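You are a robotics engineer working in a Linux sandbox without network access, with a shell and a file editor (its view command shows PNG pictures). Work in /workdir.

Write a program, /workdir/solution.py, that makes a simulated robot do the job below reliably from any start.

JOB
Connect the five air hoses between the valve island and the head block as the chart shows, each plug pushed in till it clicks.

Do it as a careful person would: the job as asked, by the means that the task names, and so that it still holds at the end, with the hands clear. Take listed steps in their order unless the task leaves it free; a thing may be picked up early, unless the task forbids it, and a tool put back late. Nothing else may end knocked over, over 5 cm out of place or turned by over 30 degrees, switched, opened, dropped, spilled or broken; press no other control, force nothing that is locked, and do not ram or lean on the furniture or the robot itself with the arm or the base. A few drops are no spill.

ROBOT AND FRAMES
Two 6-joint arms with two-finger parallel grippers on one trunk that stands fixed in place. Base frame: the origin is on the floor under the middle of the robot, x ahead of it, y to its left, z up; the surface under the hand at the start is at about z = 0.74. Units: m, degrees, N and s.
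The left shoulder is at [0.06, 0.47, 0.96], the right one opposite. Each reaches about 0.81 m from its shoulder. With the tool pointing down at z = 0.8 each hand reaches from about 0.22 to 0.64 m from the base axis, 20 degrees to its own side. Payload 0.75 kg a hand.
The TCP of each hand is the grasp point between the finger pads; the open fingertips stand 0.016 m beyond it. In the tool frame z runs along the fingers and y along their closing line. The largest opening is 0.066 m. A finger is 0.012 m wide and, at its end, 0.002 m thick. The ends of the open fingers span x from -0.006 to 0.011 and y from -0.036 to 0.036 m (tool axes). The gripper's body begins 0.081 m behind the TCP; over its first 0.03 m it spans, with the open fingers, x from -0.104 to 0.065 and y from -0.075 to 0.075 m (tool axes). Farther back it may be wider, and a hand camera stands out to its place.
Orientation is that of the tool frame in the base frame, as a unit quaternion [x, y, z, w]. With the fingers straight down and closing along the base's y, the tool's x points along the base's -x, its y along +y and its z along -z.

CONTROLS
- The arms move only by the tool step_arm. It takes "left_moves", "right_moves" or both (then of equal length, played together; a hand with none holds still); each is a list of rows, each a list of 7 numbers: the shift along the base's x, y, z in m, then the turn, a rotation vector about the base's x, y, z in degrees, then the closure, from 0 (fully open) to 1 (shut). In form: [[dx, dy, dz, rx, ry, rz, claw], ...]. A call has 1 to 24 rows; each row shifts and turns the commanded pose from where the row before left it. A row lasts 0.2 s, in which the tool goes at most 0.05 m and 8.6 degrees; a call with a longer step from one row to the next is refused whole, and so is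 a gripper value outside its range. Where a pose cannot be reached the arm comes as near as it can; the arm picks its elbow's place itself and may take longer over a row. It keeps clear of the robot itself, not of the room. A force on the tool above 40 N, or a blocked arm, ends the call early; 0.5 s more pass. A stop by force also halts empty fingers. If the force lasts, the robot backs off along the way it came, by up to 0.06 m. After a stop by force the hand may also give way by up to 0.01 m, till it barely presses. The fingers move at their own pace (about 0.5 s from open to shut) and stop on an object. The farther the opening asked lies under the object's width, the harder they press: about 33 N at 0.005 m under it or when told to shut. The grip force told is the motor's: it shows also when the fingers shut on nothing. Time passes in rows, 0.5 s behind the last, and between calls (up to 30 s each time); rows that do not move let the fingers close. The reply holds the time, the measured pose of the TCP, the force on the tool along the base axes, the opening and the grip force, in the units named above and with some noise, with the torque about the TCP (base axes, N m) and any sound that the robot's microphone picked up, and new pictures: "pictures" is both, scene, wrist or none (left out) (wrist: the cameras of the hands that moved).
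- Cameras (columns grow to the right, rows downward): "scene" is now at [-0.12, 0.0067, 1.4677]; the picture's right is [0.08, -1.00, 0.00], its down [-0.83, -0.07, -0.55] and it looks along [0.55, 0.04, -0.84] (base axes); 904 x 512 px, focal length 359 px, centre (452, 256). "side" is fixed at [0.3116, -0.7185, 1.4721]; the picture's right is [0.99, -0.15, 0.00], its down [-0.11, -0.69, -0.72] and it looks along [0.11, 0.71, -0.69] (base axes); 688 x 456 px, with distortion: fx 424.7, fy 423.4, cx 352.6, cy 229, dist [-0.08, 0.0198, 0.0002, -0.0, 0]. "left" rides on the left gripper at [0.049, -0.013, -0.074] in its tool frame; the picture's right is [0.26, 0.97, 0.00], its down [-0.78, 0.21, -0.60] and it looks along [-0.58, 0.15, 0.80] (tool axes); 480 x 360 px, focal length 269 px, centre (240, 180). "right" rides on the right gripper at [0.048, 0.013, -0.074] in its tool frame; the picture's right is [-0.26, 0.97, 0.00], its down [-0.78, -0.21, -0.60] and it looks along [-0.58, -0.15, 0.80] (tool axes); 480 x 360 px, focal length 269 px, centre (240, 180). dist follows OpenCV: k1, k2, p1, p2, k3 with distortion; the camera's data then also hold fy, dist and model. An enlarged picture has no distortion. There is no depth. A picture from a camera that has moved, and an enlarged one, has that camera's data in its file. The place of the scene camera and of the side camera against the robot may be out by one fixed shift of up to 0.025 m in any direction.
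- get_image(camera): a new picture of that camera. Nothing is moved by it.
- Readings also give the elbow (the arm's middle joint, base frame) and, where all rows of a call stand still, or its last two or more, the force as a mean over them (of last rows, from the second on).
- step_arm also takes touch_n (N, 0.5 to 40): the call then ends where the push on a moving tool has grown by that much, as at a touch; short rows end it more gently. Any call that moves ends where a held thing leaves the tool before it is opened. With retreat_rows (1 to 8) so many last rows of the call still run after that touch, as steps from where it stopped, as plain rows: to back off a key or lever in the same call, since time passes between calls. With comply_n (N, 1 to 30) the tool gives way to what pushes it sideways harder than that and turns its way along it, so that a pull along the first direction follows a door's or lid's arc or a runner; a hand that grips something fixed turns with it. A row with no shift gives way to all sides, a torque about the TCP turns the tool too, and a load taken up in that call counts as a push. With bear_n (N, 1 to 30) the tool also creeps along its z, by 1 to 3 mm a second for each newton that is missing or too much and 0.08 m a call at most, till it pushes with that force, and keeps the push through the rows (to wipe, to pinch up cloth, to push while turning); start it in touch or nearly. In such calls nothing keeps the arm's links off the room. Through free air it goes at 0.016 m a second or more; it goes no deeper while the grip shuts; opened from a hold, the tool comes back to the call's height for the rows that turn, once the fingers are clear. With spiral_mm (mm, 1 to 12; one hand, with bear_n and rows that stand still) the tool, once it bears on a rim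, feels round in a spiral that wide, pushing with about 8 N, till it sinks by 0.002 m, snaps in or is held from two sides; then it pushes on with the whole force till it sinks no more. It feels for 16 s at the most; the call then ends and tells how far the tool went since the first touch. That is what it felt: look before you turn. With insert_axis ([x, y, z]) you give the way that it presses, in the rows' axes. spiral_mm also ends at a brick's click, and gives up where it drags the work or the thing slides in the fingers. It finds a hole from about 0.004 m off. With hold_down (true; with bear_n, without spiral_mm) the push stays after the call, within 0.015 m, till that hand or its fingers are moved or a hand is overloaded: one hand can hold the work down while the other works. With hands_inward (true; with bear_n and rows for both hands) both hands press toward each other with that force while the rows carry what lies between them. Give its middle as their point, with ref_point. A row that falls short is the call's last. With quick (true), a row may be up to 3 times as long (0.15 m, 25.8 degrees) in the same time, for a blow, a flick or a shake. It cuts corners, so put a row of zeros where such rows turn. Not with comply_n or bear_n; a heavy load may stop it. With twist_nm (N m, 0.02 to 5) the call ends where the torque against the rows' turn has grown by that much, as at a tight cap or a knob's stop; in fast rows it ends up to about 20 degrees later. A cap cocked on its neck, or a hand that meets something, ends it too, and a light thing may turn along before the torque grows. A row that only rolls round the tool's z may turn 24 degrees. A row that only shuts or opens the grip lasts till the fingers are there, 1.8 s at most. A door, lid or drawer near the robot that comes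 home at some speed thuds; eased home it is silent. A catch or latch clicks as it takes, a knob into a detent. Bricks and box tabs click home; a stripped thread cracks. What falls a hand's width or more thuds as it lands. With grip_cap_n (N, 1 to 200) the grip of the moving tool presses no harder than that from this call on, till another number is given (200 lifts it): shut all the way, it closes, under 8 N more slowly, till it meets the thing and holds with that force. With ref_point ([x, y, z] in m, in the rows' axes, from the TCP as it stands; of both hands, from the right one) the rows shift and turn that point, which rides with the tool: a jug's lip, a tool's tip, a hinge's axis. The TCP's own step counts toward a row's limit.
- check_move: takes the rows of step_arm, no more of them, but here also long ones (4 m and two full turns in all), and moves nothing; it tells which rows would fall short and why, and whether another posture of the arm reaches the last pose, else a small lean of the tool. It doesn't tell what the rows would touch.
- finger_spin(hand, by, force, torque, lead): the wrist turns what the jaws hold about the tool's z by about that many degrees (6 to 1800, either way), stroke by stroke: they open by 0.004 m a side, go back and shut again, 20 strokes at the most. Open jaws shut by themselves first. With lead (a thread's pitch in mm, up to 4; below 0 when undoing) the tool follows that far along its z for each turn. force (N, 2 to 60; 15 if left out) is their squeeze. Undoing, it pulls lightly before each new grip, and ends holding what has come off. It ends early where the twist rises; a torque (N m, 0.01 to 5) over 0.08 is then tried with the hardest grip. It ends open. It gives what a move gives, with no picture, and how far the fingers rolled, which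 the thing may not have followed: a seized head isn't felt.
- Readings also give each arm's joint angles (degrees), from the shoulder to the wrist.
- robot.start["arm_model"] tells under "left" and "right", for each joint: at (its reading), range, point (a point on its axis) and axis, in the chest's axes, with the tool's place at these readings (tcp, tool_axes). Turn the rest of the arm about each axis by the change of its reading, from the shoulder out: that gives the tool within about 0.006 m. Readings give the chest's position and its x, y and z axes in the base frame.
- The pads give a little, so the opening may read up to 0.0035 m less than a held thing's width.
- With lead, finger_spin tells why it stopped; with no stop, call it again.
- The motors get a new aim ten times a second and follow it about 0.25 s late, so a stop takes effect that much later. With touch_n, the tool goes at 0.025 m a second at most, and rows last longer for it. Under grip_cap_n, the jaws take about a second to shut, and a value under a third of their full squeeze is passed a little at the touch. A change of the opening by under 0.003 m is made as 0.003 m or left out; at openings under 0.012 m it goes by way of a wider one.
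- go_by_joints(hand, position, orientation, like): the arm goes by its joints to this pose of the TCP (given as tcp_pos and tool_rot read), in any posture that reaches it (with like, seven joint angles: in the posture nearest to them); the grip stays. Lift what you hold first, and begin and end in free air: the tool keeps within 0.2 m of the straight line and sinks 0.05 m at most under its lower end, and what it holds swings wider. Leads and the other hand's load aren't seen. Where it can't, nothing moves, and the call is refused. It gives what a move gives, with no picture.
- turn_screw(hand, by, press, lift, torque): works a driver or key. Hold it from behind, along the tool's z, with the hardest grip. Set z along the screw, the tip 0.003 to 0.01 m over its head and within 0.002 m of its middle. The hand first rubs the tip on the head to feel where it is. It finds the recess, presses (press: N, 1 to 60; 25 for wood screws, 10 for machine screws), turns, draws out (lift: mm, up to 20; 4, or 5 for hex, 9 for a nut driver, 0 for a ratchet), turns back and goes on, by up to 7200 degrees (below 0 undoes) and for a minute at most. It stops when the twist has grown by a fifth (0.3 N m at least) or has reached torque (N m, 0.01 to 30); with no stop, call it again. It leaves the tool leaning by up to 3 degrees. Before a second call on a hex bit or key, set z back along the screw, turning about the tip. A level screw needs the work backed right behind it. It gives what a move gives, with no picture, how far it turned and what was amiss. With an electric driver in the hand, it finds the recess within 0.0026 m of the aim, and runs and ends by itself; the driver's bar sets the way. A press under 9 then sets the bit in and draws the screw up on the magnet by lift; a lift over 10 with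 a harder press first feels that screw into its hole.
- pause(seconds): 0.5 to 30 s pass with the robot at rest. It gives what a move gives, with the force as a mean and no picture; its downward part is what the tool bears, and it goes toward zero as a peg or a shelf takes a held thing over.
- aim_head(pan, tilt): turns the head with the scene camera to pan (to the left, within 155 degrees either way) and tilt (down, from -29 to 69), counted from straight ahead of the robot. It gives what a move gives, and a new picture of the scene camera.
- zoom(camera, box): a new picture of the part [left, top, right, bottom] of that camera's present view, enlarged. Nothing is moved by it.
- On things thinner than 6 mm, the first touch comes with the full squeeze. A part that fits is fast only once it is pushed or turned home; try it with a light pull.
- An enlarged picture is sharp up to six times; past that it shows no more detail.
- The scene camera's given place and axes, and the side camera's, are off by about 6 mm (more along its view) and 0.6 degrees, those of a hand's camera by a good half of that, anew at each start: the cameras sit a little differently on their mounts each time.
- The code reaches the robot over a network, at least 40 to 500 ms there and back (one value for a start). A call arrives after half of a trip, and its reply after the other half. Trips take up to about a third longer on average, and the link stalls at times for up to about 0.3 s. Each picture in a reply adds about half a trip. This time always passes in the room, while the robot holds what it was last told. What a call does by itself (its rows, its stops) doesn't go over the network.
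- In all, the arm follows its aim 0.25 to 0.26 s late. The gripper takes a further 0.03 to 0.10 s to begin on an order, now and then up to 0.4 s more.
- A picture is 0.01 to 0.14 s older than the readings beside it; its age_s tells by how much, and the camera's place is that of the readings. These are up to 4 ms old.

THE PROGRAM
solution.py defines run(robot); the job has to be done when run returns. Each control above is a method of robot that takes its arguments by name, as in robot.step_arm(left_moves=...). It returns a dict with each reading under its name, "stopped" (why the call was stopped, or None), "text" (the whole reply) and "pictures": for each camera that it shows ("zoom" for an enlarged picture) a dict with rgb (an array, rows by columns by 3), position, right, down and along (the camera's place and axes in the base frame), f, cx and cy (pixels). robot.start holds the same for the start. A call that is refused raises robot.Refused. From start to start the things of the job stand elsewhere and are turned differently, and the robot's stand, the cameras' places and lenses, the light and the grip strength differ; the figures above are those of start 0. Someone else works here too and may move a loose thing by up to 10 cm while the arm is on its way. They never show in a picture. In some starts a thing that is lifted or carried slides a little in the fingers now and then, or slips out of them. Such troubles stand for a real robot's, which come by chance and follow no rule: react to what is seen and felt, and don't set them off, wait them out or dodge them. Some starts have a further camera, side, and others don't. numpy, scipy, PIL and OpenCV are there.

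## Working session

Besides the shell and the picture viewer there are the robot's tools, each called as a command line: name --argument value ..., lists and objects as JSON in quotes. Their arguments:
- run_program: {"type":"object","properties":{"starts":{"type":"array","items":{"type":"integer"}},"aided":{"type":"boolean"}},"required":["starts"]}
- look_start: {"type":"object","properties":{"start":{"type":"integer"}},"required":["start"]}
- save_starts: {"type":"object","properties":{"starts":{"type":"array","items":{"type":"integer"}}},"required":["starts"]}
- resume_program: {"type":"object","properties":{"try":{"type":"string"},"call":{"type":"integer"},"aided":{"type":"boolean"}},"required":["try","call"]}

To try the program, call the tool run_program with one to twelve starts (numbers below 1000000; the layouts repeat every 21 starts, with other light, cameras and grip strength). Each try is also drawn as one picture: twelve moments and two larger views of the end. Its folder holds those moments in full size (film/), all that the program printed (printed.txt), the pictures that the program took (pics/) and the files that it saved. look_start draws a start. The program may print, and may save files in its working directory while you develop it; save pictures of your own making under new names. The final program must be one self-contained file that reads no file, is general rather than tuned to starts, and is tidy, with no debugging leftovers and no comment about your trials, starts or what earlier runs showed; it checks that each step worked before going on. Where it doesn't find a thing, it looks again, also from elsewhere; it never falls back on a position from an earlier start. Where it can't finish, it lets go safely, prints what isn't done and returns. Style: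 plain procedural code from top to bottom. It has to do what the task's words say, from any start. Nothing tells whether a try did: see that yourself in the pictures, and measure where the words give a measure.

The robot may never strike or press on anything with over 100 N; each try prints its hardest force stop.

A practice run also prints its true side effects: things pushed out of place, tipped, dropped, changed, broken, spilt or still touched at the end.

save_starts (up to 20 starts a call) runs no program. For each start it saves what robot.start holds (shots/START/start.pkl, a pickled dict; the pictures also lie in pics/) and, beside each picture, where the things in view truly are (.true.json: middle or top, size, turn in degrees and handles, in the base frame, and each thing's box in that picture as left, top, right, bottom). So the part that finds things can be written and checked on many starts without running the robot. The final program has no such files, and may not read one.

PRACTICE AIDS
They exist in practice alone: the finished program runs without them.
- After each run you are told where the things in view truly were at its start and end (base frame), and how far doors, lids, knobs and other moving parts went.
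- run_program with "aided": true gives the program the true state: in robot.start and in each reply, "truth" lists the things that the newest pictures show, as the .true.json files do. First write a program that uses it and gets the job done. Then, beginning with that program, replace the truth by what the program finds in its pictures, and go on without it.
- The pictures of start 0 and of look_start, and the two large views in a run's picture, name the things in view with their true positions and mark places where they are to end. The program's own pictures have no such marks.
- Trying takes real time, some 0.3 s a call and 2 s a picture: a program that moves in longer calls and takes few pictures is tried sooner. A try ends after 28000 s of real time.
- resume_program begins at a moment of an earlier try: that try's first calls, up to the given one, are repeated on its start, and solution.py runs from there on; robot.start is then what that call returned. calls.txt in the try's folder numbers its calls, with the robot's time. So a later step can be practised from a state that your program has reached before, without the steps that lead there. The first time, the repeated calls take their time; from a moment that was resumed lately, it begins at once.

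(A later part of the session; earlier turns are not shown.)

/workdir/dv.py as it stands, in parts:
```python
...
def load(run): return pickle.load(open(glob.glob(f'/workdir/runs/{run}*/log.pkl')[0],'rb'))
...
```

```bash
cd /workdir; cat devtail.py; cat tr.py; cat dv.py; ls runs; grep -l DRAG runs/014*/printed.txt
```

```text
# ================= development harness
import pickle, time, traceback
np.set_printoptions(precision=3, suppress=True, linewidth=220)
LOG, EVENTS, STATE = [], [], {"t": 0, "done": 0}
OUT = open("trace.txt", "w")
class Quit(Exception): pass
def note(*a, loud=False):
    line = "%4d %6.1f " % (len(LOG) - 1, STATE["t"]) + " ".join(str(x) for x in a)
    OUT.write(line + "\n"); OUT.flush()
    if loud: print(line)
def held_truth(reply):
    return ""
def DEBUG(kind, *a, **k):
    if kind == "say": note(*a, loud=a[0] in ("STOP",) and LOUD)
    elif kind == "press":
        r = LOG[-1]; note("  press", a[0], a[1], r[a[2]["side"] + "_wrist_force"], [l for l in r["text"].split("\n") if l.startswith("heard")] or "")
    elif kind == "done":
        STATE["done"] += 1; note("DONE", *a)
        if STATE["done"] >= MAX_ENDS: raise Quit()
    elif kind == "plug":
        pic = k["pic"]; place, frame = k["centre"], k["frame"]
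        e, w = plug_outline((pic["position"] - place) @ frame)
        EVENTS.append(dict(kind="fit", name="plug_outline", n=len(LOG) - 1, cam={x: v for x, v in pic.items() if x != "rgb"}, edges=place + e @ frame.T, end=(place, frame)))
    elif kind == "rings":
        pic = k.pop("pic"); place, frame = k["start"]; st = k["step"]
        place, frame = place + st[:3], turn(st[3:6]) @ frame
        c = [round_x(0., r, np.linspace(0, 2 * np.pi, 25)) + o * Y for r in RING_RADII for o in k["offsets"]]
        e = np.concatenate([np.stack([x[:-1], x[1:]], 1)[::2] for x in c])
        EVENTS.append(dict(k, kind="fit", name="rings", n=len(LOG) - 1, cam={x: v for x, v in pic.items() if x != "rgb"}, edges=place + e @ frame.T, end=(place, frame)))
    elif kind == "site": EVENTS.append(dict(site=pickle.loads(pickle.dumps({**k["site"], "view": None})), kind=kind, n=len(LOG) - 1))
    else: EVENTS.append(dict(k, kind=kind, n=len(LOG) - 1))
class Proxy:
    def __init__(s, robot): s.robot = robot; s.start = robot.start; s.Refused = robot.Refused; s.keep("start", {}, robot.start)
    def keep(s, name, kw, r):
        d = {k: v for k, v in r.items() if k != "pictures"}
        d["pics"] = {c: {**p, "rgb": None, "jpg": cv2.imencode(".png", p["rgb"], [cv2.IMWRITE_PNG_COMPRESSION, 1])[1]} for c, p in r.get("pictures", {}).items()}
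        d["n"] = len(LOG); d["call"] = (name, kw); LOG.append(d); STATE["t"] = r.get("t", STATE["t"])
        if "truth" in r and name in ("zoom", "get_image") and kw.get("camera") != "scene":
            T = [t for t in r["truth"] if t["name"].endswith("plug") and t["centre"][2] > 0.765]
            if T: note("   truth", *["%s %s yaw %s tilt %s" % (t["name"][:-5], t["centre"], t["yaw"], t["tilt"]) for t in T][:3])
        H = [l for l in r.get("text", "").split("\n") if l.startswith("heard") and l != "heard: snap"]
        if H: note("HEARD", *H)
        if STATE["t"] > MAX_T: raise Quit()
    def __getattr__(s, name):
        def f(**kw):
            r = getattr(s.robot, name)(**kw); s.keep(name, kw, r); return r
        return f
job = run
def run(robot):
    t0 = time.time()
    try: job(Proxy(robot))
    except Quit: print("quit")
    except Exception: note(traceback.format_exc(), loud=True)
    finally:
        print("ends", STATE["done"], "t", STATE["t"], "real", round(time.time() - t0), "cpu", round(time.process_time()))
        pickle.dump((LOG, EVENTS), open("log.pkl", "wb"))
import sys,re,glob
# compact view of a trace: one line per attempt
import os
def show(c):
    plain=c.endswith('DONE') and not re.search(r'miss|<|FAR| l[.1]|!',c) and c.count('g(')==1 and c.count(' w')==1
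    print(' '.join(c.split()[:2])+' ok '+re.search(r'g\((\w+)',c)[1] if plain and not os.environ.get('ALL') else c[:330])
for run in sys.argv[1:]:
    print('==',run)
    cur=''
    for l in open(glob.glob(f'/workdir/runs/{run}*/trace.txt')[0]):
        w=l.split()
        if len(w)<3: continue
        k=w[2]
        if k=='ends':
            if cur: show(cur)
            cur='%s t%d e%d'%(w[0],float(w[1]),l.count('|'))
        elif k=='grasp':
            m=re.findall(r'-?[\d.]+',l.split(w[4],1)[1])
            cur+=' g(%s %.2f,%.2f y%s %s)'%(w[4][:3]+w[3][0].upper(),float(m[0]),float(m[1]),m[3],'/'.join(x.rstrip('.') for x in m[4:7]))
        elif k=='lying': cur+=' l%s'%w[3].lstrip('0') if float(w[3])<1.1 else '.'
        elif k=='closed': cur+=' w%.1f'%(float(w[3])*1000)
        elif k=='held':
            m=[float(x) for x in re.findall(r'-?\d+\.?\d*',l.split('held')[1])]
            h=' h(%.0f,%.0f t%.0f)'%(m[1],m[3],m[4])+('!%.2f'%m[0] if m[0]<1 else '')
            if h not in cur[-14:]: cur+=h
        elif k=='cover': cur+=' C%s'%w[3] if float(w[3])>.04 else ''
        elif k=='DRAG': cur+=' DRAG(%s)'%re.sub(r'[\[\]() ]+|array',' ',' '.join(w[3:]))
        elif k=='lay': cur+=' LAY'
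        elif k=='lined': cur+=' lined'
        elif k=='press' and 'snap' in l: cur+=' snap%s'%w[3]
        elif k=='press' and w[3]=='0' and 'snap' not in cur[-8:]: cur+=' miss'
        elif k=='DONE': cur+=' DONE'
        elif k in('STOP','HEARD'): cur+=' <%s>'%' '.join(w[2:9])[:45]
        elif k.isupper(): cur+=' '+k
    show(cur)
import pickle,glob,cv2,numpy as np,os,sys
from PIL import Image
for f in sorted(glob.glob('/workdir/src/*.py')): exec(open(f).read())
def DEBUG(*a,**k): pass
np.set_printoptions(precision=3,suppress=True,linewidth=200)
for f in ('view/a.png','view/b.png'):
    if os.path.exists(f): os.remove(f)
def load(run): return pickle.load(open(glob.glob(f'/workdir/runs/{run}*/log.pkl')[0],'rb'))
def rgb(e): return cv2.imdecode(list(e['pics'].values())[0]['jpg'],cv2.IMREAD_UNCHANGED)
def fpic(L,ev): return {**ev['cam'],'rgb':rgb(L[ev['n']])}
def drawn(L,E,n,gam=.65,k=2):
    im=rgb(L[n]);im=(255*(im/255.)**gam).astype('uint8')
    if im.shape[1]>500:k=1
    im=cv2.resize(im,None,fx=k,fy=k,interpolation=cv2.INTER_CUBIC)
    for ev in E:
        if ev['kind']=='fit' and ev['n']==n:
            for e in project(ev['cam'],ev['edges'])*k-.5:
                cv2.line(im,tuple((e[0]*16).astype(int)),tuple((e[1]*16).astype(int)),(0,255,255),1,cv2.LINE_AA,4)
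    cv2.putText(im,str(n),(5,35),0,1.2,(255,0,255),2)
    return im
def mont(ims,cols=3,w=520,out='view/a.png'):
    ims=[Image.fromarray(i) for i in ims]
    ims=[i.resize((w,int(i.height*w/i.width)),Image.LANCZOS) for i in ims]
    h=max(i.height for i in ims)
    W=Image.new('RGB',(cols*w,h*((len(ims)+cols-1)//cols)))
    for k,i in enumerate(ims): W.paste(i,((k%cols)*w,(k//cols)*h))
    W.save(out)
def calls(L,E,lo,hi,side):
    for e in L[lo:hi+1]:
        n=e['n'];kw=e['call'][1]
        if side+'_moves' not in kw: print(n,e['call'][0],kw.get('camera','')); continue
        mv=[ev for ev in E if ev['kind']=='move' and ev['n']==n]
        print(n,len(kw[side+'_moves']),'rows',np.array(e[side+'_tcp_pos']),np.round(e[side+'_joint angles']).astype(int),e[side+'_wrist_force'],'STOP' if e['stopped'] else '',*(('goal',mv[0]['p'],'sag',np.degrees(mv[0]['sag']).round(1)) if mv else ()))
def tables(L): return [e['n'] for e in L if e['call'][0]=='zoom' and e['call'][1]['camera']=='scene'][2:]
def sc(L,n):
    n=min(tables(L),key=lambda m:abs(m-n))
    im=(255*(rgb(L[n])/255.)**.7).astype('uint8');im=np.ascontiguousarray(im[20:410,100:780]);cv2.putText(im,str(n),(5,35),0,1.2,(255,0,255),2);return im
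def hands(L,E,lo,hi): return [drawn(L,E,n) for n in range(lo,min(hi+1,len(L))) if L[n]['pics'] and L[n]['call'][1].get('camera')!='scene']
if __name__=='__main__':
    ims=[]
    for a in sys.argv[1:]:
        if '_' in a: L,E=load(a)
        elif '-' in a:
            lo,hi=map(int,a.split('-'));ims+=[drawn(L,E,n) for n in range(lo,min(hi+1,len(L))) if L[n]['pics']]
        else: ims.append(drawn(L,E,int(a)))
    c=2 if len(ims)<=4 else 3 if len(ims)<=9 else 4
    mont(ims,c,1560//c if c>2 else 700)
002_start0
003_start0
004_start0
005_start0
006_start21
006_start22
006_start23
006_start24
006_start25
006_start26
006_start27
006_start28
006_start29
006_start30
006_start31
006_start32
007_start0
008_start0
009_start0
010_start0
011_start0
011_start33
011_start34
012_start0
012_start33
012_start34
012_start35
013_start42
013_start43
013_start44
013_start45
013_start46
013_start47
013_start48
013_start49
014_start50
014_start51
014_start52
014_start53
014_start54
014_start55
014_start56
014_start57
014_start58
014_start59
```

```bash
cd /workdir; grep -n DRAG runs/014*/trace.txt | cut -c1-200; grep -n STOP runs/014*/trace.txt | cut -c1-220; OMP_NUM_THREADS=1 python3 tr.py 014_start50 014_start51 014_start54 014_start57 014_start58 014_start59
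```

```text
runs/014_start50/trace.txt:38:  79  138.8 DRAG blue [0.519 0.223 0.747] ('left', array([0.493, 0.139, 0.747]))
runs/014_start50/trace.txt:40:  93  174.8 DRAG yellow [0.228 0.218 0.747] ('left', array([0.229, 0.187, 0.747]))
runs/014_start50/trace.txt:87: 169  322.3 DRAG yellow [0.234 0.154 0.747] ('left', array([0.24 , 0.121, 0.747]))
runs/014_start50/trace.txt:149: 266  506.3 DRAG green [0.383 0.209 0.747] ('left', array([0.379, 0.177, 0.747]))
runs/014_start50/trace.txt:165: 302  581.2 DRAG green [0.424 0.144 0.747] ('left', array([0.412, 0.12 , 0.747]))
runs/014_start50/trace.txt:218: 377  720.5 DRAG black [0.278 0.234 0.747] ('left', array([0.277, 0.208, 0.747]))
runs/014_start50/trace.txt:323: 523  990.1 DRAG blue [0.497 0.187 0.747] ('left', array([0.49 , 0.157, 0.747]))
runs/014_start50/trace.txt:329: 537 1020.8 DRAG black [0.379 0.234 0.747] ('left', array([0.367, 0.207, 0.747]))
runs/014_start50/trace.txt:335: 551 1052.7 DRAG red [0.316 0.169 0.747] ('left', array([0.298, 0.137, 0.747]))
runs/014_start50/trace.txt:351: 587 1132.2 DRAG red [0.454 0.249 0.747] ('left', array([0.427, 0.213, 0.747]))
runs/014_start50/trace.txt:373: 637 1243.1 DRAG red [0.408 0.197 0.747] ('left', array([0.378, 0.171, 0.747]))
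runs/014_start50/trace.txt:379: 651 1273.7 DRAG yellow [0.334 0.176 0.747] None
runs/014_start50/trace.txt:391: 673 1328.1 DRAG red [ 0.306 -0.002  0.747] ('right', array([ 0.328, -0.089,  0.747]))
runs/014_start51/trace.txt:212: 285  496.1 DRAG blue [ 0.467 -0.272  0.747] ('right', array([ 0.412, -0.176,  0.747]))
runs/014_start51/trace.txt:220: 307  539.7 DRAG yellow [0.366 0.161 0.747] ('left', array([0.352, 0.13 , 0.747]))
runs/014_start51/trace.txt:363: 492  863.2 DRAG blue [0.356 0.265 0.747] ('left', array([0.349, 0.239, 0.747]))
runs/014_start51/trace.txt:369: 506  891.2 DRAG blue [ 0.461 -0.206  0.747] None
runs/014_start51/trace.txt:387: 542  969.5 DRAG blue [ 0.32  -0.042  0.747] ('left', array([0.321, 0.111, 0.747]))
runs/014_start51/trace.txt:410: 594 1075.0 DRAG yellow [0.344 0.127 0.747] ('left', array([0.344, 0.127, 0.747]))
runs/014_start51/trace.txt:508: 731 1319.8 DRAG blue [ 0.453 -0.211  0.747] None
runs/014_start54/trace.txt:120: 198  337.8 DRAG blue [ 0.43  -0.224  0.747] ('right', array([ 0.412, -0.189,  0.747]))
runs/014_start54/trace.txt:390: 509  841.8 DRAG blue [ 0.43  -0.143  0.747] ('right', array([ 0.413, -0.077,  0.747]))
runs/014_start54/trace.txt:435: 570  949.2 DRAG blue [ 0.423 -0.078  0.747] ('right', array([ 0.405, -0.055,  0.747]))
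runs/014_start54/trace.txt:444: 592  991.8 DRAG blue [ 0.438 -0.04   0.747] ('right', array([ 0.418, -0.022,  0.747]))
runs/014_start54/trace.txt:454: 619 1044.9 DRAG blue [0.255 0.104 0.747] ('left', array([0.255, 0.112, 0.747]))
runs/014_start54/trace.txt:463: 641 1086.8 DRAG blue [ 0.408 -0.059  0.747] ('right', array([ 0.402, -0.034,  0.747]))
runs/014_start54/trace.txt:483: 672 1152.5 DRAG blue [ 0.306 -0.042  0.747] ('left', array([0.35 , 0.057, 0.747]))
runs/014_start54/trace.txt:505: 715 1240.6 DRAG blue [ 0.279 -0.05   0.747] ('right', array([ 0.28 , -0.006,  0.747]))
runs/014_start57/trace.txt:108: 148  258.7 DRAG black [0.243 0.31  0.747] ('left', array([0.248, 0.282, 0.747]))
runs/014_start57/trace.txt:196: 259  467.6 DRAG black [0.248 0.286 0.747] ('left', array([0.263, 0.249, 0.747]))
runs/014_start57/trace.txt:289: 368  659.2 DRAG black [0.255 0.234 0.747] ('left', array([0.273, 0.213, 0.747]))
runs/014_start57/trace.txt:368: 461  820.9 DRAG black [0.255 0.243 0.747] ('left', array([0.274, 0.211, 0.747]))
runs/014_start57/trace.txt:421: 521  928.0 DRAG black [ 0.52  -0.482  0.747] None
runs/014_start57/trace.txt:433: 543  975.9 DRAG black [0.364 0.057 0.747] ('left', array([0.357, 0.064, 0.747]))
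runs/014_start57/trace.txt:444: 565 1021.8 DRAG black [0.299 0.228 0.747] ('left', array([0.314, 0.206, 0.747]))
runs/014_start57/trace.txt:452: 584 1062.6 DRAG black [0.319 0.198 0.747] ('left', array([0.323, 0.191, 0.747]))
runs/014_start57/trace.txt:461: 598 1093.5 DRAG black [0.301 0.228 0.747] ('left', array([0.314, 0.206, 0.747]))
runs/014_start57/trace.txt:476: 622 1160.6 DRAG black [ 0.519 -0.483  0.747] None
runs/014_start57/trace.txt:481: 630 1181.6 DRAG black [ 0.537 -0.483  0.747] None
runs/014_start57/trace.txt:488: 643 1209.1 DRAG black [0.314 0.206 0.747] ('left', array([0.314, 0.206, 0.747]))
runs/014_start57/trace.txt:497: 657 1239.7 DRAG black [0.301 0.228 0.747] ('left', array([0.323, 0.192, 0.747]))
runs/014_start57/trace.txt:507: 680 1300.4 DRAG black [ 0.52  -0.483  0.747] None
runs/014_start57/trace.txt:521: 709 1378.3 DRAG black [0.323 0.192 0.747] ('left', array([0.323, 0.192, 0.747]))
runs/014_start58/trace.txt:306: 374  625.1 DRAG red [0.334 0.288 0.747] None
runs/014_start58/trace.txt:349: 425  716.4 DRAG red [0.341 0.275 0.746] None
runs/014_start58/trace.txt:370: 463  811.0 DRAG red [ 0.57  -0.345  0.747] None
runs/014_start58/trace.txt:375: 471  827.8 DRAG black [0.308 0.241 0.747] ('left', array([0.305, 0.248, 0.747]))
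runs/014_start58/trace.txt:381: 485  854.5 DRAG black [ 0.525 -0.489  0.747] None
runs/014_start58/trace.txt:415: 547 1010.3 DRAG black [0.303 0.207 0.747] ('left', array([0.297, 0.224, 0.747]))
runs/014_start58/trace.txt:466: 622 1141.5 DRAG red [0.356 0.298 0.746] ('left', array([0.315, 0.249, 0.747]))
runs/014_start58/trace.txt:476: 644 1181.3 DRAG red [0.35  0.194 0.747] ('left', array([0.319, 0.16 , 0.747]))
runs/014_start58/trace.txt:485: 666 1223.3 DRAG red [0.325 0.118 0.747] ('left', array([0.294, 0.09 , 0.747]))
runs/014_start58/trace.txt:494: 688 1265.2 DRAG red [0.297 0.043 0.747] ('left', array([0.263, 0.016, 0.747]))
runs/014_start58/trace.txt:503: 710 1306.2 DRAG red [0.392 0.19  0.747] ('left', array([0.357, 0.164, 0.747]))
runs/014_start58/trace.txt:512: 734 1353.7 DRAG red [0.352 0.124 0.747] ('left', array([0.315, 0.1  , 0.747]))
runs/014_start59/trace.txt:62: 161  340.5 DRAG red [ 0.175 -0.169  0.741] ('right', array([ 0.23 , -0.1  ,  0.747]))
runs/014_start59/trace.txt:462: 629 1272.3 DRAG black [ 0.522 -0.491  0.747] None
runs/014_start50/trace.txt:151: 273  518.6 STOP stopped in row 1 (left hand): the force on the tool passed its limit at 41 N (the readings are from after the stop); the commanded pose is now the mea [0.38  0.173 0.756]
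runs/014_start50/trace.txt:220: 384  731.9 STOP stopped in row 1 (left hand): the force on the tool passed its limit at 46 N (the readings are from after the stop); the commanded pose is now the mea [0.28  0.197 0.756]
runs/014_start50/trace.txt:337: 558 1065.5 STOP stopped in row 1 (left hand): the force on the tool passed its limit at 47 N (the readings are from after the stop); the commanded pose is now the mea [0.298 0.13  0.756]
runs/014_start50/trace.txt:395: 682 1344.9 STOP stopped in row 5 (right hand): the held thing left the tool; the commanded pose is now the measured one [ 0.329 -0.172  0.82 ]
runs/014_start58/trace.txt:468: 629 1153.6 STOP stopped in row 1 (left hand): the force on the tool passed its limit at 40 N (the readings are from after the stop); the commanded pose is now the mea [0.311 0.24  0.755]
runs/014_start59/trace.txt:63: 167  352.6 STOP stopped in row 6 (right hand): the force on the tool passed its limit at 41 N (the readings are from after the stop); the commanded pose is now the me [ 0.24  -0.104  0.764]
== 014_start50
39 t49 e10 g(bluR 0.50,-0.27 y-90 0/0/18)... w13.6 LAY
59 t90 e10 g(bluL 0.52,0.22 y78 180/22/6).. g(bluL 0.52,0.21 y77 -168/22/0)
72 t119 e10 g(yelL 0.23,0.22 y90 20/22/12)
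79 t138 e10 DRAG(blue 0.519 0.223 0.747 'left',   0.493, 0.139, 0.747 )
93 t174 e9 DRAG(yellow 0.228 0.218 0.747 'left',   0.229, 0.187, 0.747 )
107 t206 ok yelR
155 t289 e8 g(yelL 0.23,0.15 y102 0/22/12)
169 t322 e8 DRAG(yellow 0.234 0.154 0.747 'left',   0.24 , 0.121, 0.747 ) w2.9 LAY
191 t365 e8 g(greL 0.38,0.22 y90 0/22/0)
205 t396 e8 g(blaL 0.28,0.23 y84 0/22/0)
219 t427 ok greR
266 t506 e7 DRAG(green 0.383 0.209 0.747 'left',   0.379, 0.177, 0.747 ) <STOP stopped in row 1 (left hand):> w12.0 LAY
288 t552 e7 g(greL 0.42,0.14 y60 0/22/0)
302 t581 e7 DRAG(green 0.424 0.144 0.747 'left',   0.412, 0.12 , 0.747 )
316 t609 ok redR
363 t689 e5 g(redL 0.32,0.16 y66 0/22/0)
377 t720 e5 DRAG(black 0.278 0.234 0.747 'left',   0.277, 0.208, 0.747 ) <STOP stopped in row 1 (left hand):> w10.6 LAY
399 t763 ok blaR
447 t846 e4 g(blaL 0.38,0.23 y72 0/22/0)
461 t877 ok bluR
509 t959 e4 g(bluL 0.50,0.19 y78 -10/22/-12)
523 t990 e4 DRAG(blue 0.497 0.187 0.747 'left',   0.49 , 0.157, 0.747 )
537 t1020 e3 DRAG(black 0.379 0.234 0.747 'left',   0.367, 0.207, 0.747 )
551 t1052 e2 DRAG(red 0.316 0.169 0.747 'left',   0.298, 0.137, 0.747 ) <STOP stopped in row 1 (left hand):> w15.4 LAY
573 t1100 e2 g(redL 0.45,0.25 y54 0/22/0)
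587 t1132 e2 DRAG(red 0.454 0.249 0.747 'left',   0.427, 0.213, 0.747 ) w3.2 LAY
609 t1180 e3 g(redL 0.41,0.20 y42 0/22/0)
623 t1211 e3 g(yelL 0.33,0.18 y78 0/22/0)
637 t1243 e3 DRAG(red 0.408 0.197 0.747 'left',   0.378, 0.171, 0.747 )
651 t1273 e3 DRAG(yellow 0.334 0.176 0.747 None)
659 t1294 e2 g(redL 0.31,-0.00 y-102 0/22/0)
673 t1328 e2 DRAG(red 0.306 -0.002 0.747 'right',   0.328, -0.089, 0.747 ) w3.0 LAY <STOP stopped in row 5 (right hand):>
693 t1373 e2 g(redL 0.38,0.14 y66 0/22/0)
== 014_start51
42 t61 e10 g(yelL 0.23,0.17 y90 20/22/12).. g(yelL 0.22,0.16 y86 0/0/18)... w13.2 LAY
68 t105 ok yelR
108 t175 e9 g(bluL 0.49,0.22 y90 0/0/-18).. l1.09 w13.4 LAY
128 t213 e9 g(yelL 0.37,0.16 y66 0/22/0)
135 t230 ok blaR
175 t299 ok blaL
222 t385 e7 g(bluR 0.46,-0.27 y-72 0/22/0). C0.06. C0.25
238 t417 ok greL
285 t496 e6 DRAG(blue 0.467 -0.272 0.747 'right',   0.412, -0.176, 0.747 ) w2.8 LAY
307 t539 e6 DRAG(yellow 0.366 0.161 0.747 'left',   0.352, 0.13 , 0.747 )
321 t568 e5 g(bluR 0.46,-0.20 y-42 0/22/0)
335 t596 e5 g(bluL 0.37,0.25 y54 0/22/0).
351 t628 ok greR
399 t708 ok redR
446 t788 ok redL
492 t863 e2 DRAG(blue 0.356 0.265 0.747 'left',   0.349, 0.239, 0.747 )
506 t891 e2 DRAG(blue 0.461 -0.206 0.747 None)
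521 t923 e1 g(bluR 0.32,-0.04 y114 0/22/0)
542 t969 e1 DRAG(blue 0.32 -0.042 0.747 'left',   0.321, 0.111, 0.747 )
563 t1011 e1 g(blaL 0.58,0.21 y18 0/0/-32)
594 t1075 e0 DRAG(yellow 0.344 0.127 0.747 'left',   0.344, 0.127, 0.747 ) w2.4 LAY
616 t1119 ok yelL
670 t1211 ok bluL
717 t1290 e1 g(bluR 0.45,-0.21 y-48 0/22/0)
731 t1319 e1 DRAG(blue 0.453 -0.211 0.747 None)
756 t1370 e1 g(blaL 0.60,0.21 y162 180/22/-24)
== 014_start54
42 t61 e10 g(bluL 0.52,0.29 y90 -10/22/-6).. g(bluL 0.52,0.28 y87 0/0/0)... w12.6 LAY
71 t116 e10 g(bluR 0.50,-0.23 y-96 0/0/24)... w13.6 LAY
96 t164 e10 g(bluR 0.43,-0.22 y-66 0/22/0)
108 t189 ok greL
153 t265 ok greR
198 t337 e8 DRAG(blue 0.43 -0.224 0.747 'right',   0.412, -0.189, 0.747 ) w2.5 LAY
218 t377 ok blaL
264 t450 ok yelL
305 t512 ok redR
352 t592 e5 g(yelR 0.24,-0.29 y-96 -10/22/0).. g(yelR 0.24,-0.28 y-97 -10/22/-6)... w12.9 h(2,12 t21) lined snap16 DONE
405 t678 ok redL
445 t738 e3 g(bluL 0.43,0.36 y72 0/22/0)... w12.6 h(3,10 t24) lined miss h(3,12 t20) lined snap16 DONE
502 t826 e2 g(bluR 0.43,-0.14 y-78 0/22/0)
509 t841 e2 DRAG(blue 0.43 -0.143 0.747 'right',   0.413, -0.077, 0.747 ) w2.5 LAY
524 t870 ok blaR
563 t933 e1 g(bluR 0.42,-0.08 y-54 0/22/0)
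570 t949 e1 DRAG(blue 0.423 -0.078 0.747 'right',   0.405, -0.055, 0.747 ) w6.2 LAY
585 t975 e1 g(bluR 0.44,-0.04 y-48 0/22/6)
592 t991 e1 DRAG(blue 0.438 -0.04 0.747 'right',   0.418, -0.022, 0.747 ) w2.3 LAY
619 t1044 e0 DRAG(blue 0.255 0.104 0.747 'left',   0.255, 0.112, 0.747 ) w3.2 LAY
634 t1070 e1 g(bluR 0.41,-0.06 y-78 0/22/12)
641 t1086 e1 DRAG(blue 0.408 -0.059 0.747 'right',   0.402, -0.034, 0.747 ) w2.3 LAY
656 t1116 e1 g(bluR 0.31,-0.04 y-126 180/0/0). g(bluR 0.32,-0.04 y-101 0/22/0). l.99 l.82
672 t1152 e1 DRAG(blue 0.306 -0.042 0.747 'left',   0.35 , 0.057, 0.747 ) w3.0 LAY
687 t1180 e1 g(bluR 0.34,0.00 y-156 180/0/0)... w13.1 LAY
708 t1224 e1 g(bluR 0.28,-0.05 y-60 -10/22/-6)
715 t1240 e1 DRAG(blue 0.279 -0.05 0.747 'right',   0.28 , -0.006, 0.747 ) w2.5 LAY
730 t1268 e1 g(bluR 0.25,0.02 y-114 10/0/-6)... w13.3 LAY
750 t1308 e1 g(bluR 0.26,-0.01 y-108 0/0/-12) l.92 g(bluR 0.26,-0.01 y-147 180/0/0). g(bluR 0.27,-0.01 y77 0/22/6). g(bluR 0.26,-0.01 y-103 0/0/0)... w12.9 LAY
783 t1378 e1 g(bluR 0.26,-0.02 y-102 0/0/-6)...
== 014_start57
39 t51 e10 g(blaL 0.24,0.31 y102 0/22/6).. C0.11
48 t76 ok greL
88 t147 e9 g(bluL 0.50,0.27 y78 0/0/-18)... w13.7 LAY
108 t188 ok yelL
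148 t258 e8 DRAG(black 0.243 0.31 0.747 'left',   0.248, 0.282, 0.747 )
155 t277 e8 g(blaR 0.52,-0.48 y-168 0/22/-6)
171 t321 ok greR
219 t404 ok yelR
259 t467 e6 DRAG(black 0.248 0.286 0.747 'left',   0.263, 0.249, 0.747 ) w2.7 LAY
274 t495 e6 g(blaL 0.27,0.22 y120 0/22/6). C0.14
281 t516 e6 g(bluR 0.45,-0.24 y-90 0/22/6).. g(bluR 0.45,-0.24 y-90 10/22/6)... w12.9 h(3,13 t27) lined snap16 DONE
327 t591 ok bluL
368 t659 e4 DRAG(black 0.255 0.234 0.747 'left',   0.273, 0.213, 0.747 )
382 t689 ok redR
422 t754 ok redL
461 t820 e2 DRAG(black 0.255 0.243 0.747 'left',   0.274, 0.211, 0.747 )
468 t833 ok blaR
521 t928 e1 DRAG(black 0.52 -0.482 0.747 None)
529 t944 e1 g(blaL 0.36,0.06 y90 -10/22/-12)
543 t975 e1 DRAG(black 0.364 0.057 0.747 'left',   0.357, 0.064, 0.747 ) w3.1 LAY
558 t1001 e1 g(blaL 0.30,0.23 y126 0/22/6). C0.13
565 t1021 e1 DRAG(black 0.299 0.228 0.747 'left',   0.314, 0.206, 0.747 )
584 t1062 e0 DRAG(black 0.319 0.198 0.747 'left',   0.323, 0.191, 0.747 )
591 t1073 e1 g(blaL 0.30,0.23 y126 0/22/6). C0.1
598 t1093 e1 DRAG(black 0.301 0.228 0.747 'left',   0.314, 0.206, 0.747 )
605 t1107 e1 g(blaR 0.51,-0.49 y66 0/22/0). g(blaR 0.53,-0.47 y-107 0/22/0). g(blaR 0.49,-0.50 y54 0/22/0)
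622 t1160 e1 DRAG(black 0.519 -0.483 0.747 None)
630 t1181 e1 DRAG(black 0.537 -0.483 0.747 None)
643 t1209 e0 DRAG(black 0.314 0.206 0.747 'left',   0.314, 0.206, 0.747 )
650 t1219 e1 g(blaL 0.30,0.23 y126 0/22/6). C0.13
657 t1239 e1 DRAG(black 0.301 0.228 0.747 'left',   0.323, 0.192, 0.747 )
671 t1270 e1 g(blaR 0.52,-0.48 y-168 0/22/-6)
680 t1300 e1 DRAG(black 0.52 -0.483 0.747 None)
688 t1320 e1 g(blaR 0.52,-0.34 y-168 -20/22/-6)
709 t1378 e0 DRAG(black 0.323 0.192 0.747 'left',   0.323, 0.192, 0.747 ) w2.7 LAY
== 014_start58
39 t48 ok yelL
80 t118 e9 g(bluL 0.51,0.31 y78 -20/22/-12)... w12.7 h(1,16 t23) LAY
101 t157 ok bluR
142 t225 ok yelR
182 t292 ok blaR
229 t375 ok bluL
277 t453 e5 g(blaR 0.52,-0.49 y-162 0/22/0)
286 t480 ok greL
327 t545 e4 g(redL 0.33,0.30 y90 0/22/0)
334 t562 ok redR
374 t625 e3 DRAG(red 0.334 0.288 0.747 None)
382 t646 ok greR
425 t716 e2 DRAG(red 0.341 0.275 0.746 None)
433 t733 e2 g(redR 0.57,-0.34 y-168 10/0/-6) l.85 l.85
449 t781 e2 g(blaL 0.31,0.24 y90 0/22/0)
463 t811 e2 DRAG(red 0.57 -0.345 0.747 None)
471 t827 e1 DRAG(black 0.308 0.241 0.747 'left',   0.305, 0.248, 0.747 )
485 t854 e1 DRAG(black 0.525 -0.489 0.747 None)
493 t870 e1 g(blaR 0.52,-0.35 y-168 -20/22/-6)
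509 t915 e1 g(blaL 0.30,0.21 y-90 0/22/0). g(blaL 0.31,0.23 y65 0/22/0). C0.1 g(blaL 0.31,0.20 y-111 0/22/0)
533 t969 e1 g(blaR 0.51,-0.51 y120 0/22/0)
547 t1010 e1 DRAG(black 0.303 0.207 0.747 'left',   0.297, 0.224, 0.747 ) w13.2 LAY
569 t1052 ok blaL
622 t1141 e1 DRAG(red 0.356 0.298 0.746 'left',   0.315, 0.249, 0.747 ) <STOP stopped in row 1 (left hand):> w4.1 LAY
637 t1167 e1 g(redL 0.35,0.19 y48 0/22/0)
644 t1181 e1 DRAG(red 0.35 0.194 0.747 'left',   0.319, 0.16 , 0.747 ) w2.7 LAY
659 t1207 e1 g(redL 0.33,0.12 y42 0/22/0)
666 t1223 e1 DRAG(red 0.325 0.118 0.747 'left',   0.294, 0.09 , 0.747 ) w2.7 LAY
681 t1249 e1 g(redL 0.30,0.04 y36 0/22/0)
688 t1265 e1 DRAG(red 0.297 0.043 0.747 'left',   0.263, 0.016, 0.747 ) w2.7 LAY
703 t1292 e1 g(redL 0.39,0.19 y36 0/22/0)
710 t1306 e1 DRAG(red 0.392 0.19 0.747 'left',   0.357, 0.164, 0.747 ) w2.7 LAY
727 t1338 e1 g(redL 0.35,0.12 y30 0/22/0)
734 t1353 e1 DRAG(red 0.352 0.124 0.747 'left',   0.315, 0.1 , 0.747 ) w2.4 LAY
== 014_start59
49 t90 e10 g(greR 0.48,-0.21 y-90 0/22/12).. g(greR 0.48,-0.22 y-99 20/22/12)... w12.5 h(1,18 t20) LAY
86 t171 e10 g(greL 0.49,0.20 y78 -10/22/-12).. g(greL 0.48,0.22 y83 0/10/-24).. l1.02 w13.3 LAY
122 t249 e10 g(redR 0.17,-0.17 y-132 )
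134 t280 e10 g(yelL 0.21,0.19 y90 0/0/24).. l1.08 w13.7 LAY
161 t340 e10 DRAG(red 0.175 -0.169 0.741 'right',   0.23 , -0.1 , 0.747 ) <STOP stopped in row 6 (right hand):> w2.7 LAY
176 t368 ok greL
217 t447 ok bluL
257 t523 ok bluR
298 t603 ok blaL
353 t716 ok yelR
394 t788 ok blaR
435 t868 ok greR
483 t965 e4 g(blaR 0.52,-0.49 y180 -20/22/0)
492 t997 ok redR
533 t1076 ok redL
581 t1176 ok yelL
629 t1272 e1 DRAG(black 0.522 -0.491 0.747 None)
```

```bash
cd /workdir; ls shots | tr '\n' ' '; ls shots/0 shots/0/pics; python3 - <<'E'
import json,glob
import numpy as np
for d in sorted(glob.glob('shots/*'),key=lambda s:int(s.split('/')[1])):
    T={}
    for f in glob.glob(d+'/pics/*.true.json'):
        j=json.load(open(f))
        for t in (j if isinstance(j,list) else j.get('things',j)):
            T[t['name']]=t
    if d.endswith('/0'): print(json.dumps(list(T.values()))[:3000])
    other=[(n,np.round(t.get('centre',t.get('top')),2).tolist()[:2]) for n,t in T.items() if 'plug' not in n and 'hose' not in n and 'port' not in n]
    print(d.split('/')[1],other)
E
```

```text
0 1 10 11 12 13 14 15 16 17 18 19 2 3 4 5 6 7 8 9 shots/0:
pics
start.pkl

shots/0/pics:
000_left.json
000_left.png
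000_left.true.json
000_right.json
000_right.png
000_right.true.json
000_scene.json
000_scene.png
000_scene.true.json
000_side.json
000_side.png
000_side.true.json
[{"name": "red hose", "centre": [0.395, -0.145, 0.743], "corners": [[0.377, 0.09, 0.747], [0.425, -0.38, 0.747], [0.425, -0.38, 0.747], [0.377, 0.09, 0.747]], "top_z": 0.747, "box": [0, 48, 194, 88]}, {"name": "red plug", "centre": [0.428, -0.4, 0.747], "size": [0.015, 0.015, 0.044], "yaw": 9.0, "tilt": 90, "foot_top_z": [0.737, 0.757]}, {"name": "blue hose", "centre": [0.485, 0.017, 0.743], "corners": [[0.435, -0.215, 0.748], [0.435, -0.215, 0.748], [0.538, 0.248, 0.747], [0.538, 0.248, 0.747]], "top_z": 0.748, "box": [135, 149, 279, 215]}, {"name": "blue plug", "centre": [0.43, -0.234, 0.747], "size": [0.015, 0.015, 0.044], "yaw": -18.0, "tilt": 89, "foot_top_z": [0.737, 0.757]}, {"name": "yellow hose", "centre": [0.243, 0.028, 0.743], "corners": [[0.246, 0.265, 0.747], [0.24, -0.209, 0.747], [0.24, -0.209, 0.747], [0.246, 0.265, 0.747]], "top_z": 0.747}, {"name": "yellow plug", "centre": [0.239, -0.228, 0.747], "size": [0.015, 0.015, 0.044], "yaw": -1.0, "tilt": 90, "foot_top_z": [0.737, 0.757]}, {"name": "green hose", "centre": [0.431, -0.064, 0.743], "corners": [[0.387, 0.169, 0.747], [0.484, -0.294, 0.747], [0.484, -0.294, 0.747], [0.387, 0.169, 0.747]], "top_z": 0.747, "box": [0, 85, 256, 113]}, {"name": "green plug", "centre": [0.488, -0.314, 0.747], "size": [0.015, 0.015, 0.044], "yaw": 13.0, "tilt": 90, "foot_top_z": [0.737, 0.757]}, {"name": "black hose", "centre": [0.334, 0.021, 0.743], "corners": [[0.302, -0.213, 0.747], [0.302, -0.213, 0.747], [0.367, 0.256, 0.747], [0.367, 0.256, 0.747]], "top_z": 0.747, "box": [47, 0, 329, 113]}, {"name": "black plug", "centre": [0.298, -0.233, 0.747], "size": [0.015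, 0.015, 0.044], "yaw": -9.0, "tilt": 90, "foot_top_z": [0.737, 0.757]}]
0 []
1 [('splitter cube', [0.5, -0.29])]
2 [('splitter cube', [0.5, -0.39])]
3 [('splitter cube', [0.5, -0.39])]
4 [('splitter cube', [0.5, -0.39])]
5 [('splitter cube', [0.5, -0.39])]
6 [('splitter cube', [0.5, -0.39])]
7 [('splitter cube', [0.5, -0.39])]
8 [('splitter cube', [0.5, -0.39])]
9 [('splitter cube', [0.5, -0.39])]
10 [('splitter cube', [0.5, -0.34])]
11 [('splitter cube', [0.5, -0.39])]
12 [('splitter cube', [0.5, -0.39])]
13 []
14 [('splitter cube', [0.5, -0.39])]
15 [('splitter cube', [0.5, -0.34])]
16 [('splitter cube', [0.5, -0.34])]
17 [('splitter cube', [0.5, -0.34])]
18 [('splitter cube', [0.5, -0.39])]
19 []
```

```bash
cd /workdir; python3 - <<'E'
import json,glob
import numpy as np
P=[]
for d in sorted(glob.glob('shots/*'),key=lambda s:int(s.split('/')[1])):
    T=[]
    for f in glob.glob(d+'/pics/*.true.json'):
        j=json.load(open(f))
        for t in j:
            if not any(t['name']==u['name'] and np.allclose(t['centre'],u['centre'],atol=.003) for u in T): T.append(t)
    pl=np.array([t['centre'][:2] for t in T if t['name'].endswith('plug')])
    print(d.split('/')[1],len(pl),'x',pl[:,0].min(),pl[:,0].max(),'y',pl[:,1].min(),pl[:,1].max(),'far',[p.tolist() for p in pl if p[0]>.47],{t['name']:(t['centre'],t.get('size')) for t in T if 'plug' not in t['name'] and 'hose' not in t['name']} if d.endswith(('/1','/2')) else '')
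E
python3 sc.py 014_start57 155 2>/dev/null; cat sc.py; ls runs/014_start57 runs/014_start57/film | head -40
```

```text
from dv import *
# scene pictures of a run: sc.py run n1 n2 ... (none: all table pictures)
L,E=load(sys.argv[1])
ns=[int(a) for a in sys.argv[2:]] or [e['n'] for e in L if e['call'][0]=='zoom' and e['call'][1]['camera']=='scene'][2:]
ims=[]
for n in ns:
    im=(255*(rgb(L[n])/255.)**.7).astype('uint8')
    if im.shape[1]>600: im=np.ascontiguousarray(im[30:400,60:860])
    cv2.putText(im,str(n),(5,35),0,1.2,(255,0,255),2); ims.append(im)
c=2 if len(ims)<=6 else 3
mont(ims,c,1600//c if c==2 else 600)
runs/014_start57:
calls.txt
film
film.png
log.pkl
pics
printed.txt
solution.py
trace.txt

runs/014_start57/film:
00_0s.png
01_44s.png
02_90s.png
03_147s.png
04_207s.png
05_340s.png
06_472s.png
07_691s.png
08_807s.png
09_995s.png
10_1164s.png
11_1402s.pngTraceback (most recent call last):
  File "<stdin>", line 9, in <module>
  File "<stdin>", line 9, in <genexpr>
TypeError: string indices must be integers, not 'str'
```

```bash
cd /workdir; python3 - <<'E'
import json,glob
import numpy as np
P=[]
for d in sorted(glob.glob('shots/*'),key=lambda s:int(s.split('/')[1])):
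    T=[]
    for f in glob.glob(d+'/pics/*.true.json'):
        j=json.load(open(f))
        for t in (j if isinstance(j,list) else j['things']):
            if not any(t['name']==u['name'] and np.allclose(t['centre'],u['centre'],atol=.003) for u in T): T.append(t)
    pl=np.array([t['centre'][:2] for t in T if t['name'].endswith('plug')])
    print(d.split('/')[1],len(pl),'x',pl[:,0].min(),pl[:,0].max(),'y',pl[:,1].min(),pl[:,1].max(),'far',[p.tolist() for p in pl if p[0]>.47],{t['name']:(t['centre'],t.get('size')) for t in T if 'plug' not in t['name'] and 'hose' not in t['name']} if d.endswith(('/1','/2')) else '')
E
```

```text
0 10 x 0.239 0.542 y -0.4 0.285 far [[0.542, 0.267], [0.488, -0.314]] 
1 10 x 0.221 0.492 y -0.265 0.388 far [[0.492, -0.136]] {'splitter cube': ([0.505, -0.29, 0.752], [0.025, 0.025, 0.025])}
2 10 x 0.259 0.448 y -0.394 0.27 far [] {'splitter cube': ([0.505, -0.39, 0.752], [0.025, 0.025, 0.025])}
3 10 x 0.223 0.484 y -0.359 0.272 far [[0.484, -0.265]] 
4 9 x 0.255 0.493 y -0.335 0.286 far [[0.493, -0.232]] 
5 10 x 0.22 0.516 y -0.383 0.273 far [[0.516, 0.273], [0.475, -0.24], [0.495, 0.146]] 
6 10 x 0.257 0.512 y -0.401 0.276 far [[0.512, 0.101], [0.482, 0.216], [0.489, -0.298]] 
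7 10 x 0.266 0.488 y -0.38 0.29 far [[0.488, -0.259], [0.473, 0.196]] 
8 10 x 0.24 0.523 y -0.36 0.246 far [[0.523, 0.246], [0.495, -0.268]] 
9 10 x 0.218 0.498 y -0.357 0.291 far [[0.498, 0.215]] 
10 10 x 0.22 0.498 y -0.331 0.321 far [[0.482, 0.272], [0.498, -0.242], [0.473, 0.21]] 
11 10 x 0.22 0.491 y -0.392 0.26 far [[0.491, 0.202], [0.484, -0.312]] 
12 10 x 0.221 0.518 y -0.38 0.277 far [[0.518, 0.277], [0.489, -0.236], [0.477, -0.298]] 
13 10 x 0.221 0.531 y -0.384 0.28 far [[0.531, 0.239], [0.474, -0.272]] 
14 10 x 0.214 0.494 y -0.356 0.269 far [[0.494, 0.26], [0.476, -0.254]] 
15 10 x 0.236 0.502 y -0.341 0.309 far [[0.502, 0.265]] 
16 10 x 0.241 0.508 y -0.317 0.318 far [[0.508, 0.3]] 
17 10 x 0.197 0.503 y -0.297 0.34 far [[0.503, 0.318], [0.483, -0.196]] 
18 10 x 0.23 0.522 y -0.381 0.243 far [[0.522, -0.33]] 
19 10 x 0.216 0.49 y -0.354 0.283 far [[0.49, 0.283]] 
```

View /workdir/runs/014_start57/film/00_0s.png

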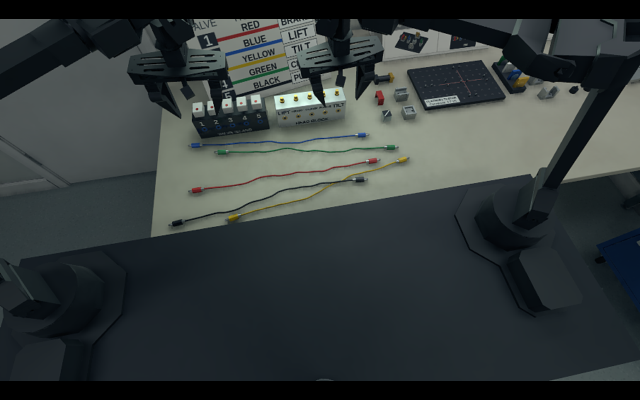

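View /workdir/view/a.png

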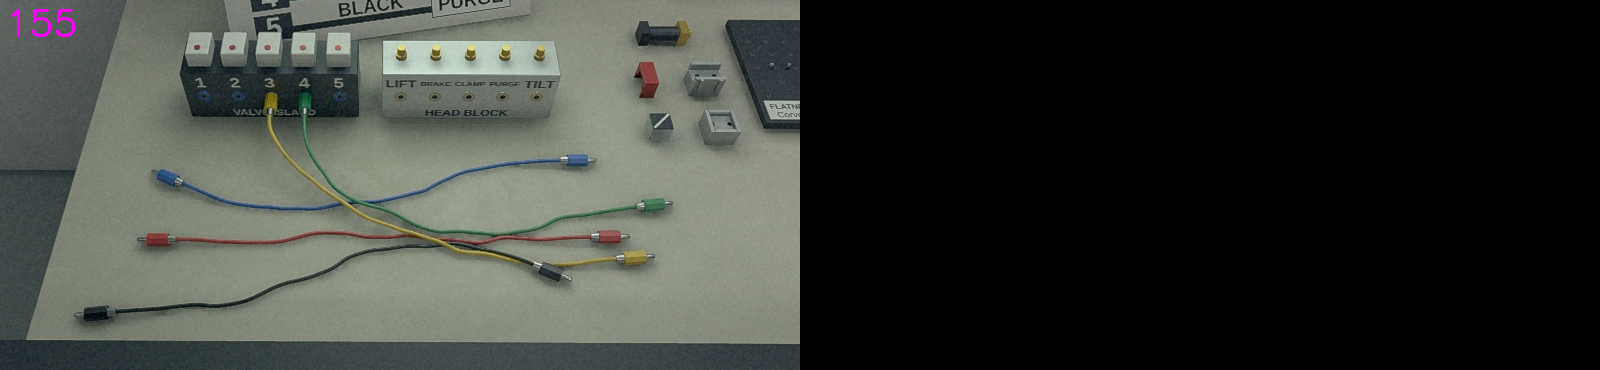

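```bash
cd /workdir; cat t7.py; echo ------; cat t16.py; echo -----; cat mkset.py; echo ----; cat hm.py
```

```text
from dv import *
from multiprocessing import Pool
S=[s for f in sys.argv[2:] for s in pickle.load(open(f,'rb')) if s['kind']==sys.argv[1]]
def solids_of(s):
    v,h=s['blocks']['valve'],s['blocks']['head']
    half=abs(v['middle'][1]-h['middle'][1])/2+FACE_HALF_WIDTH
    out=[dict(middle=(v['middle']+h['middle'])/2,frame=v['frame'],box=np.array([[-.002,-half,-.1],[.1,half,.065]]))]
    out+=[dict(middle=np.array(t['centre']),frame=np.eye(3),box=np.array([[-.025,-.01,-.01],[.01,.01,.01]])) for t in s['T'] if t['centre'][2]>.775 and t['centre'][0]>.515]
    return out+[dict(middle=np.zeros(3),frame=np.eye(3),box=BASE_PLATE)]
def one(s):
    pic={**s['pic'],'rgb':cv2.imdecode(s['pic']['jpg'],-1)}
    T=[t for t in s['T'] if t['centre'][2]<.77]
    if s['kind']=='scene': mid,half=TABLE_MIDDLE,TABLE_HALF_SIZE
    else:
        ray=pic['along']+pic['down']*(-.35);mid=pic['position']+ray*(.747-pic['position'][2])/ray[2];half=(.1,.1)
    plan=hose_map(pic,mid,half,solids_of(s));R=[]
    tol=.015 if s['kind']=='scene' else .03
    for c in os.environ.get('C',' '.join(COLOURS)).split():
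        F=find_plugs(plan,c);used=set()
        for t in T:
            if t['name']!=c+' plug': continue
            p=np.array(t['centre']);px=project(pic,p)
            m=[i for i,f in enumerate(F) if distance(f['centre'][:2],p[:2])<tol]
            used|=set(m[:1])
            if s['kind']=='hand' and (distance(p,mid)>.04 or px[1]<20): continue
            if m:
                f=F[m[0]];a=(np.degrees(bearing(f['frame'][:,0]))-t['yaw'])%180-90
                R.append(('hit',f['score'],s['run'],s['n'],c,p,a,f))
            else: R.append(('miss',0,s['run'],s['n'],c,p,0,None))
        R+=[('false',f['score'],s['run'],s['n'],c,f['centre'],0,f) for i,f in enumerate(F) if i not in used]
    return R
if __name__=='__main__':
    R=[r for x in Pool(2).map(one,S) for r in x]
    pickle.dump(R,open('t7.pkl','wb'))
    for k in ('hit','miss','false'):
        Q=sorted([r for r in R if r[0]==k],key=lambda r:r[1]*(1 if k=='hit' else -1));print(k,len(Q),np.percentile([r[1] for r in Q] or [0],(1,5,25,50,75,95)))
        seen=set();out=[]
        for r in Q:
            key=(r[2],r[4],tuple(np.round(r[5][:2]*50)))
            if key not in seen: seen.add(key);out.append('%s:%d %s (%.2f,%.2f) %.2f'%(r[2][-2:],r[3],r[4],*r[5][:2],r[1]))
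        print('  ',len(out),' | '.join(out[:22]))
    print('angle',np.percentile([abs(r[6]) for r in R if r[0]=='hit'],(50,90,99,100)))
------
from hm import *
from multiprocessing import Pool
def one(run):
    L,E=load(run);out=[];seen=set()
    T=open(glob.glob(f'runs/{run}*/trace.txt')[0]).read().split('\n')
    for l in T:
        w=l.split()
        if len(w)<5 or w[2]!='grasp' or 'None' in l: continue
        n=int(w[0]);col=w[4];c=np.array(l.split('[')[1].split(']')[0].split(),float)
        key=(col,tuple(np.round(c[:2]*50)))
        if key in seen: continue
        seen.add(key)
        while n<len(L) and L[n]['call'][0]!='get_image': n+=1
        if n>=len(L): continue
        arm,pic=hand_pic(run,L,n)
        tr=[t for t in L[n]['truth'] if t['name']==col+' plug' and distance(np.array(t['centre']),c)<.04]
        plan=hose_map(pic,c,(.18,.18),fingertips(arm))
        F=sorted([f for f in find_plugs(plan,col) if distance(f['centre'],c)<.13],key=lambda f:3*distance(f['centre'],c)-f['score'])[:2]
        res=[]
        for f in F:
            turns=f['frame'].T*np.array([[3],[3],[5]])*DEGREE;sh=view_shifts(pic,f['centre'],.002,.008)
            fits=[fit_outline(pic,plug_outline,f['centre'],turn(y*DEGREE*Z)@f['frame'],sh,turns,.002) for y in(0,10,-10)]
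            b=max(fits,key=lambda x:x[2])
            ok=bool(tr) and distance(f['centre'][:2],np.array(tr[0]['centre'][:2]))<.03
            res.append((ok,f['score'],b[2],clutter_at(plan,f,3),fits[0][2],(np.degrees(bearing(b[1][:,0]))-tr[0]['yaw'])%180-90 if ok else 0))
        out.append((run[-2:],n,col,bool(tr),res))
    return out
if __name__=='__main__':
    O=[o for x in Pool(2).map(one,sys.argv[1:],1) for o in x];pickle.dump(O,open('t16.pkl','wb'))
    good=[o[4][0] for o in O if o[4] and o[4][0][0]]
    print(len(O),len(good),np.percentile(np.array(good,float)[:,1:],(0,2,10,50,90,100),axis=0).T)
    for o in O:
        r=o[4]
        if not(r and r[0][0] and r[0][2]>1.05 and r[0][3]<.04 and abs(r[0][5])<9): print(o[:4],np.array(r,float).round(2).tolist())
    print('false fits',np.sort([x[2] for o in O for x in o[4] if not x[0]])[-10:])
-----
# data set of scene and hand pictures with the true loose plugs
from dv import *
S=[]
for run in sys.argv[2:]:
    L,E=load(run); site=[ev for ev in E if ev['kind']=='site'][0]['site']
    wild={side:min([ev['n'] for ev in E if ev['kind']=='move' and ev['side']==side and abs(ev['sag']).max()>1.5]+[9999]) for side in ('left','right')}
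    blocks={b:{k:v for k,v in B.items() if k!='ports'} for b,B in site['blocks'].items()}
    last=None
    for e in L:
        cam=e['call'][1].get('camera')
        if e['n']<39 or 'truth' not in e or not e['pics']: continue
        T=[t for t in e['truth'] if t['name'].endswith('plug')]
        pic=dict(list(e['pics'].values())[0])
        if cam=='scene' and e['n']<min(wild.values()):
            key=sorted((t['name'],tuple(np.round(t['centre'],2))) for t in T)
            if key==last: continue
            last=key
            pic['position']=pic['position']+site['scene_shift']
            S.append(dict(run=run,n=e['n'],kind='scene',pic=pic,T=T,blocks=blocks))
        elif e['call'][0]=='get_image' and e['n']<wild[cam]:
            S.append(dict(run=run,n=e['n'],kind='hand',pic=pic,T=T,blocks=blocks))
pickle.dump(S,open(sys.argv[1],'wb'));print(len(S),sum(s['kind']=='scene' for s in S),S[0]['T'][0])
----
# hand maps: run:n:colour
from dv import *
def arm_at(L,n):
    side=L[n]['call'][1]['camera'];arm=make_arm({**L[0],'pictures':{side:{**L[0]['pics'][side],'rgb':None}}},side)
    read_arm(arm,next(x for x in L[n::-1] if side+'_gripper_width' in x))
    return arm
def mount(run,side):
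    l=[l for l in open(glob.glob(f'runs/{run}*/trace.txt')[0]) if 'mount '+side in l][0]
    return np.array(l.split('[')[1].split(']')[0].split(),float)/1000
def hand_pic(run,L,n):
    arm=arm_at(L,n);c=arm['camera'];c['position']=c['position']-mount(run,arm['side'])
    return arm,{**list(L[n]['pics'].values())[0],'rgb':rgb(L[n]),'position':arm['p']+arm['R']@c['position'],**{a:arm['R']@c[a] for a in CAMERA_AXES}}
if __name__=='__main__':
    ims=[];last=None
    for a in sys.argv[1:]:
        run,n,col=a.split(':');n=int(n)
        if run!=last: L,E=load(run);last=run
        while L[n]['call'][0]!='get_image': n+=1
        arm,pic=hand_pic(run,L,n);z=arm['R'][:,2];mid=arm['p']+z*(.747-arm['p'][2])/z[2]
        plan=hose_map(pic,mid,(.08,.08),fingertips(arm));im=plane_view(pic,mid,X,Y,(.08,.08))[0]/white_of(pic['rgb'])
        hid=np.any([hidden_by(s,pic['position'],plan['points']) for s in fingertips(arm)],0)
        m=np.stack([plan[col],np.maximum(plan[col],hid*.3),np.maximum(plan[col],other_hoses(plan,col))],-1)
        print(a,n,white_of(pic['rgb']),[(f['centre'][:2],round(f['score'],2)) for f in find_plugs(plan,col)])
        im=cv2.resize((np.hstack([np.clip(im*.8,0,1),m])*255).astype('uint8'),(640,320))
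        ims.append(np.hstack([cv2.resize(drawn(L,E,n,k=1),(427,320)),im]))
    mont(ims,2 if len(ims)>3 else 1,780)
```

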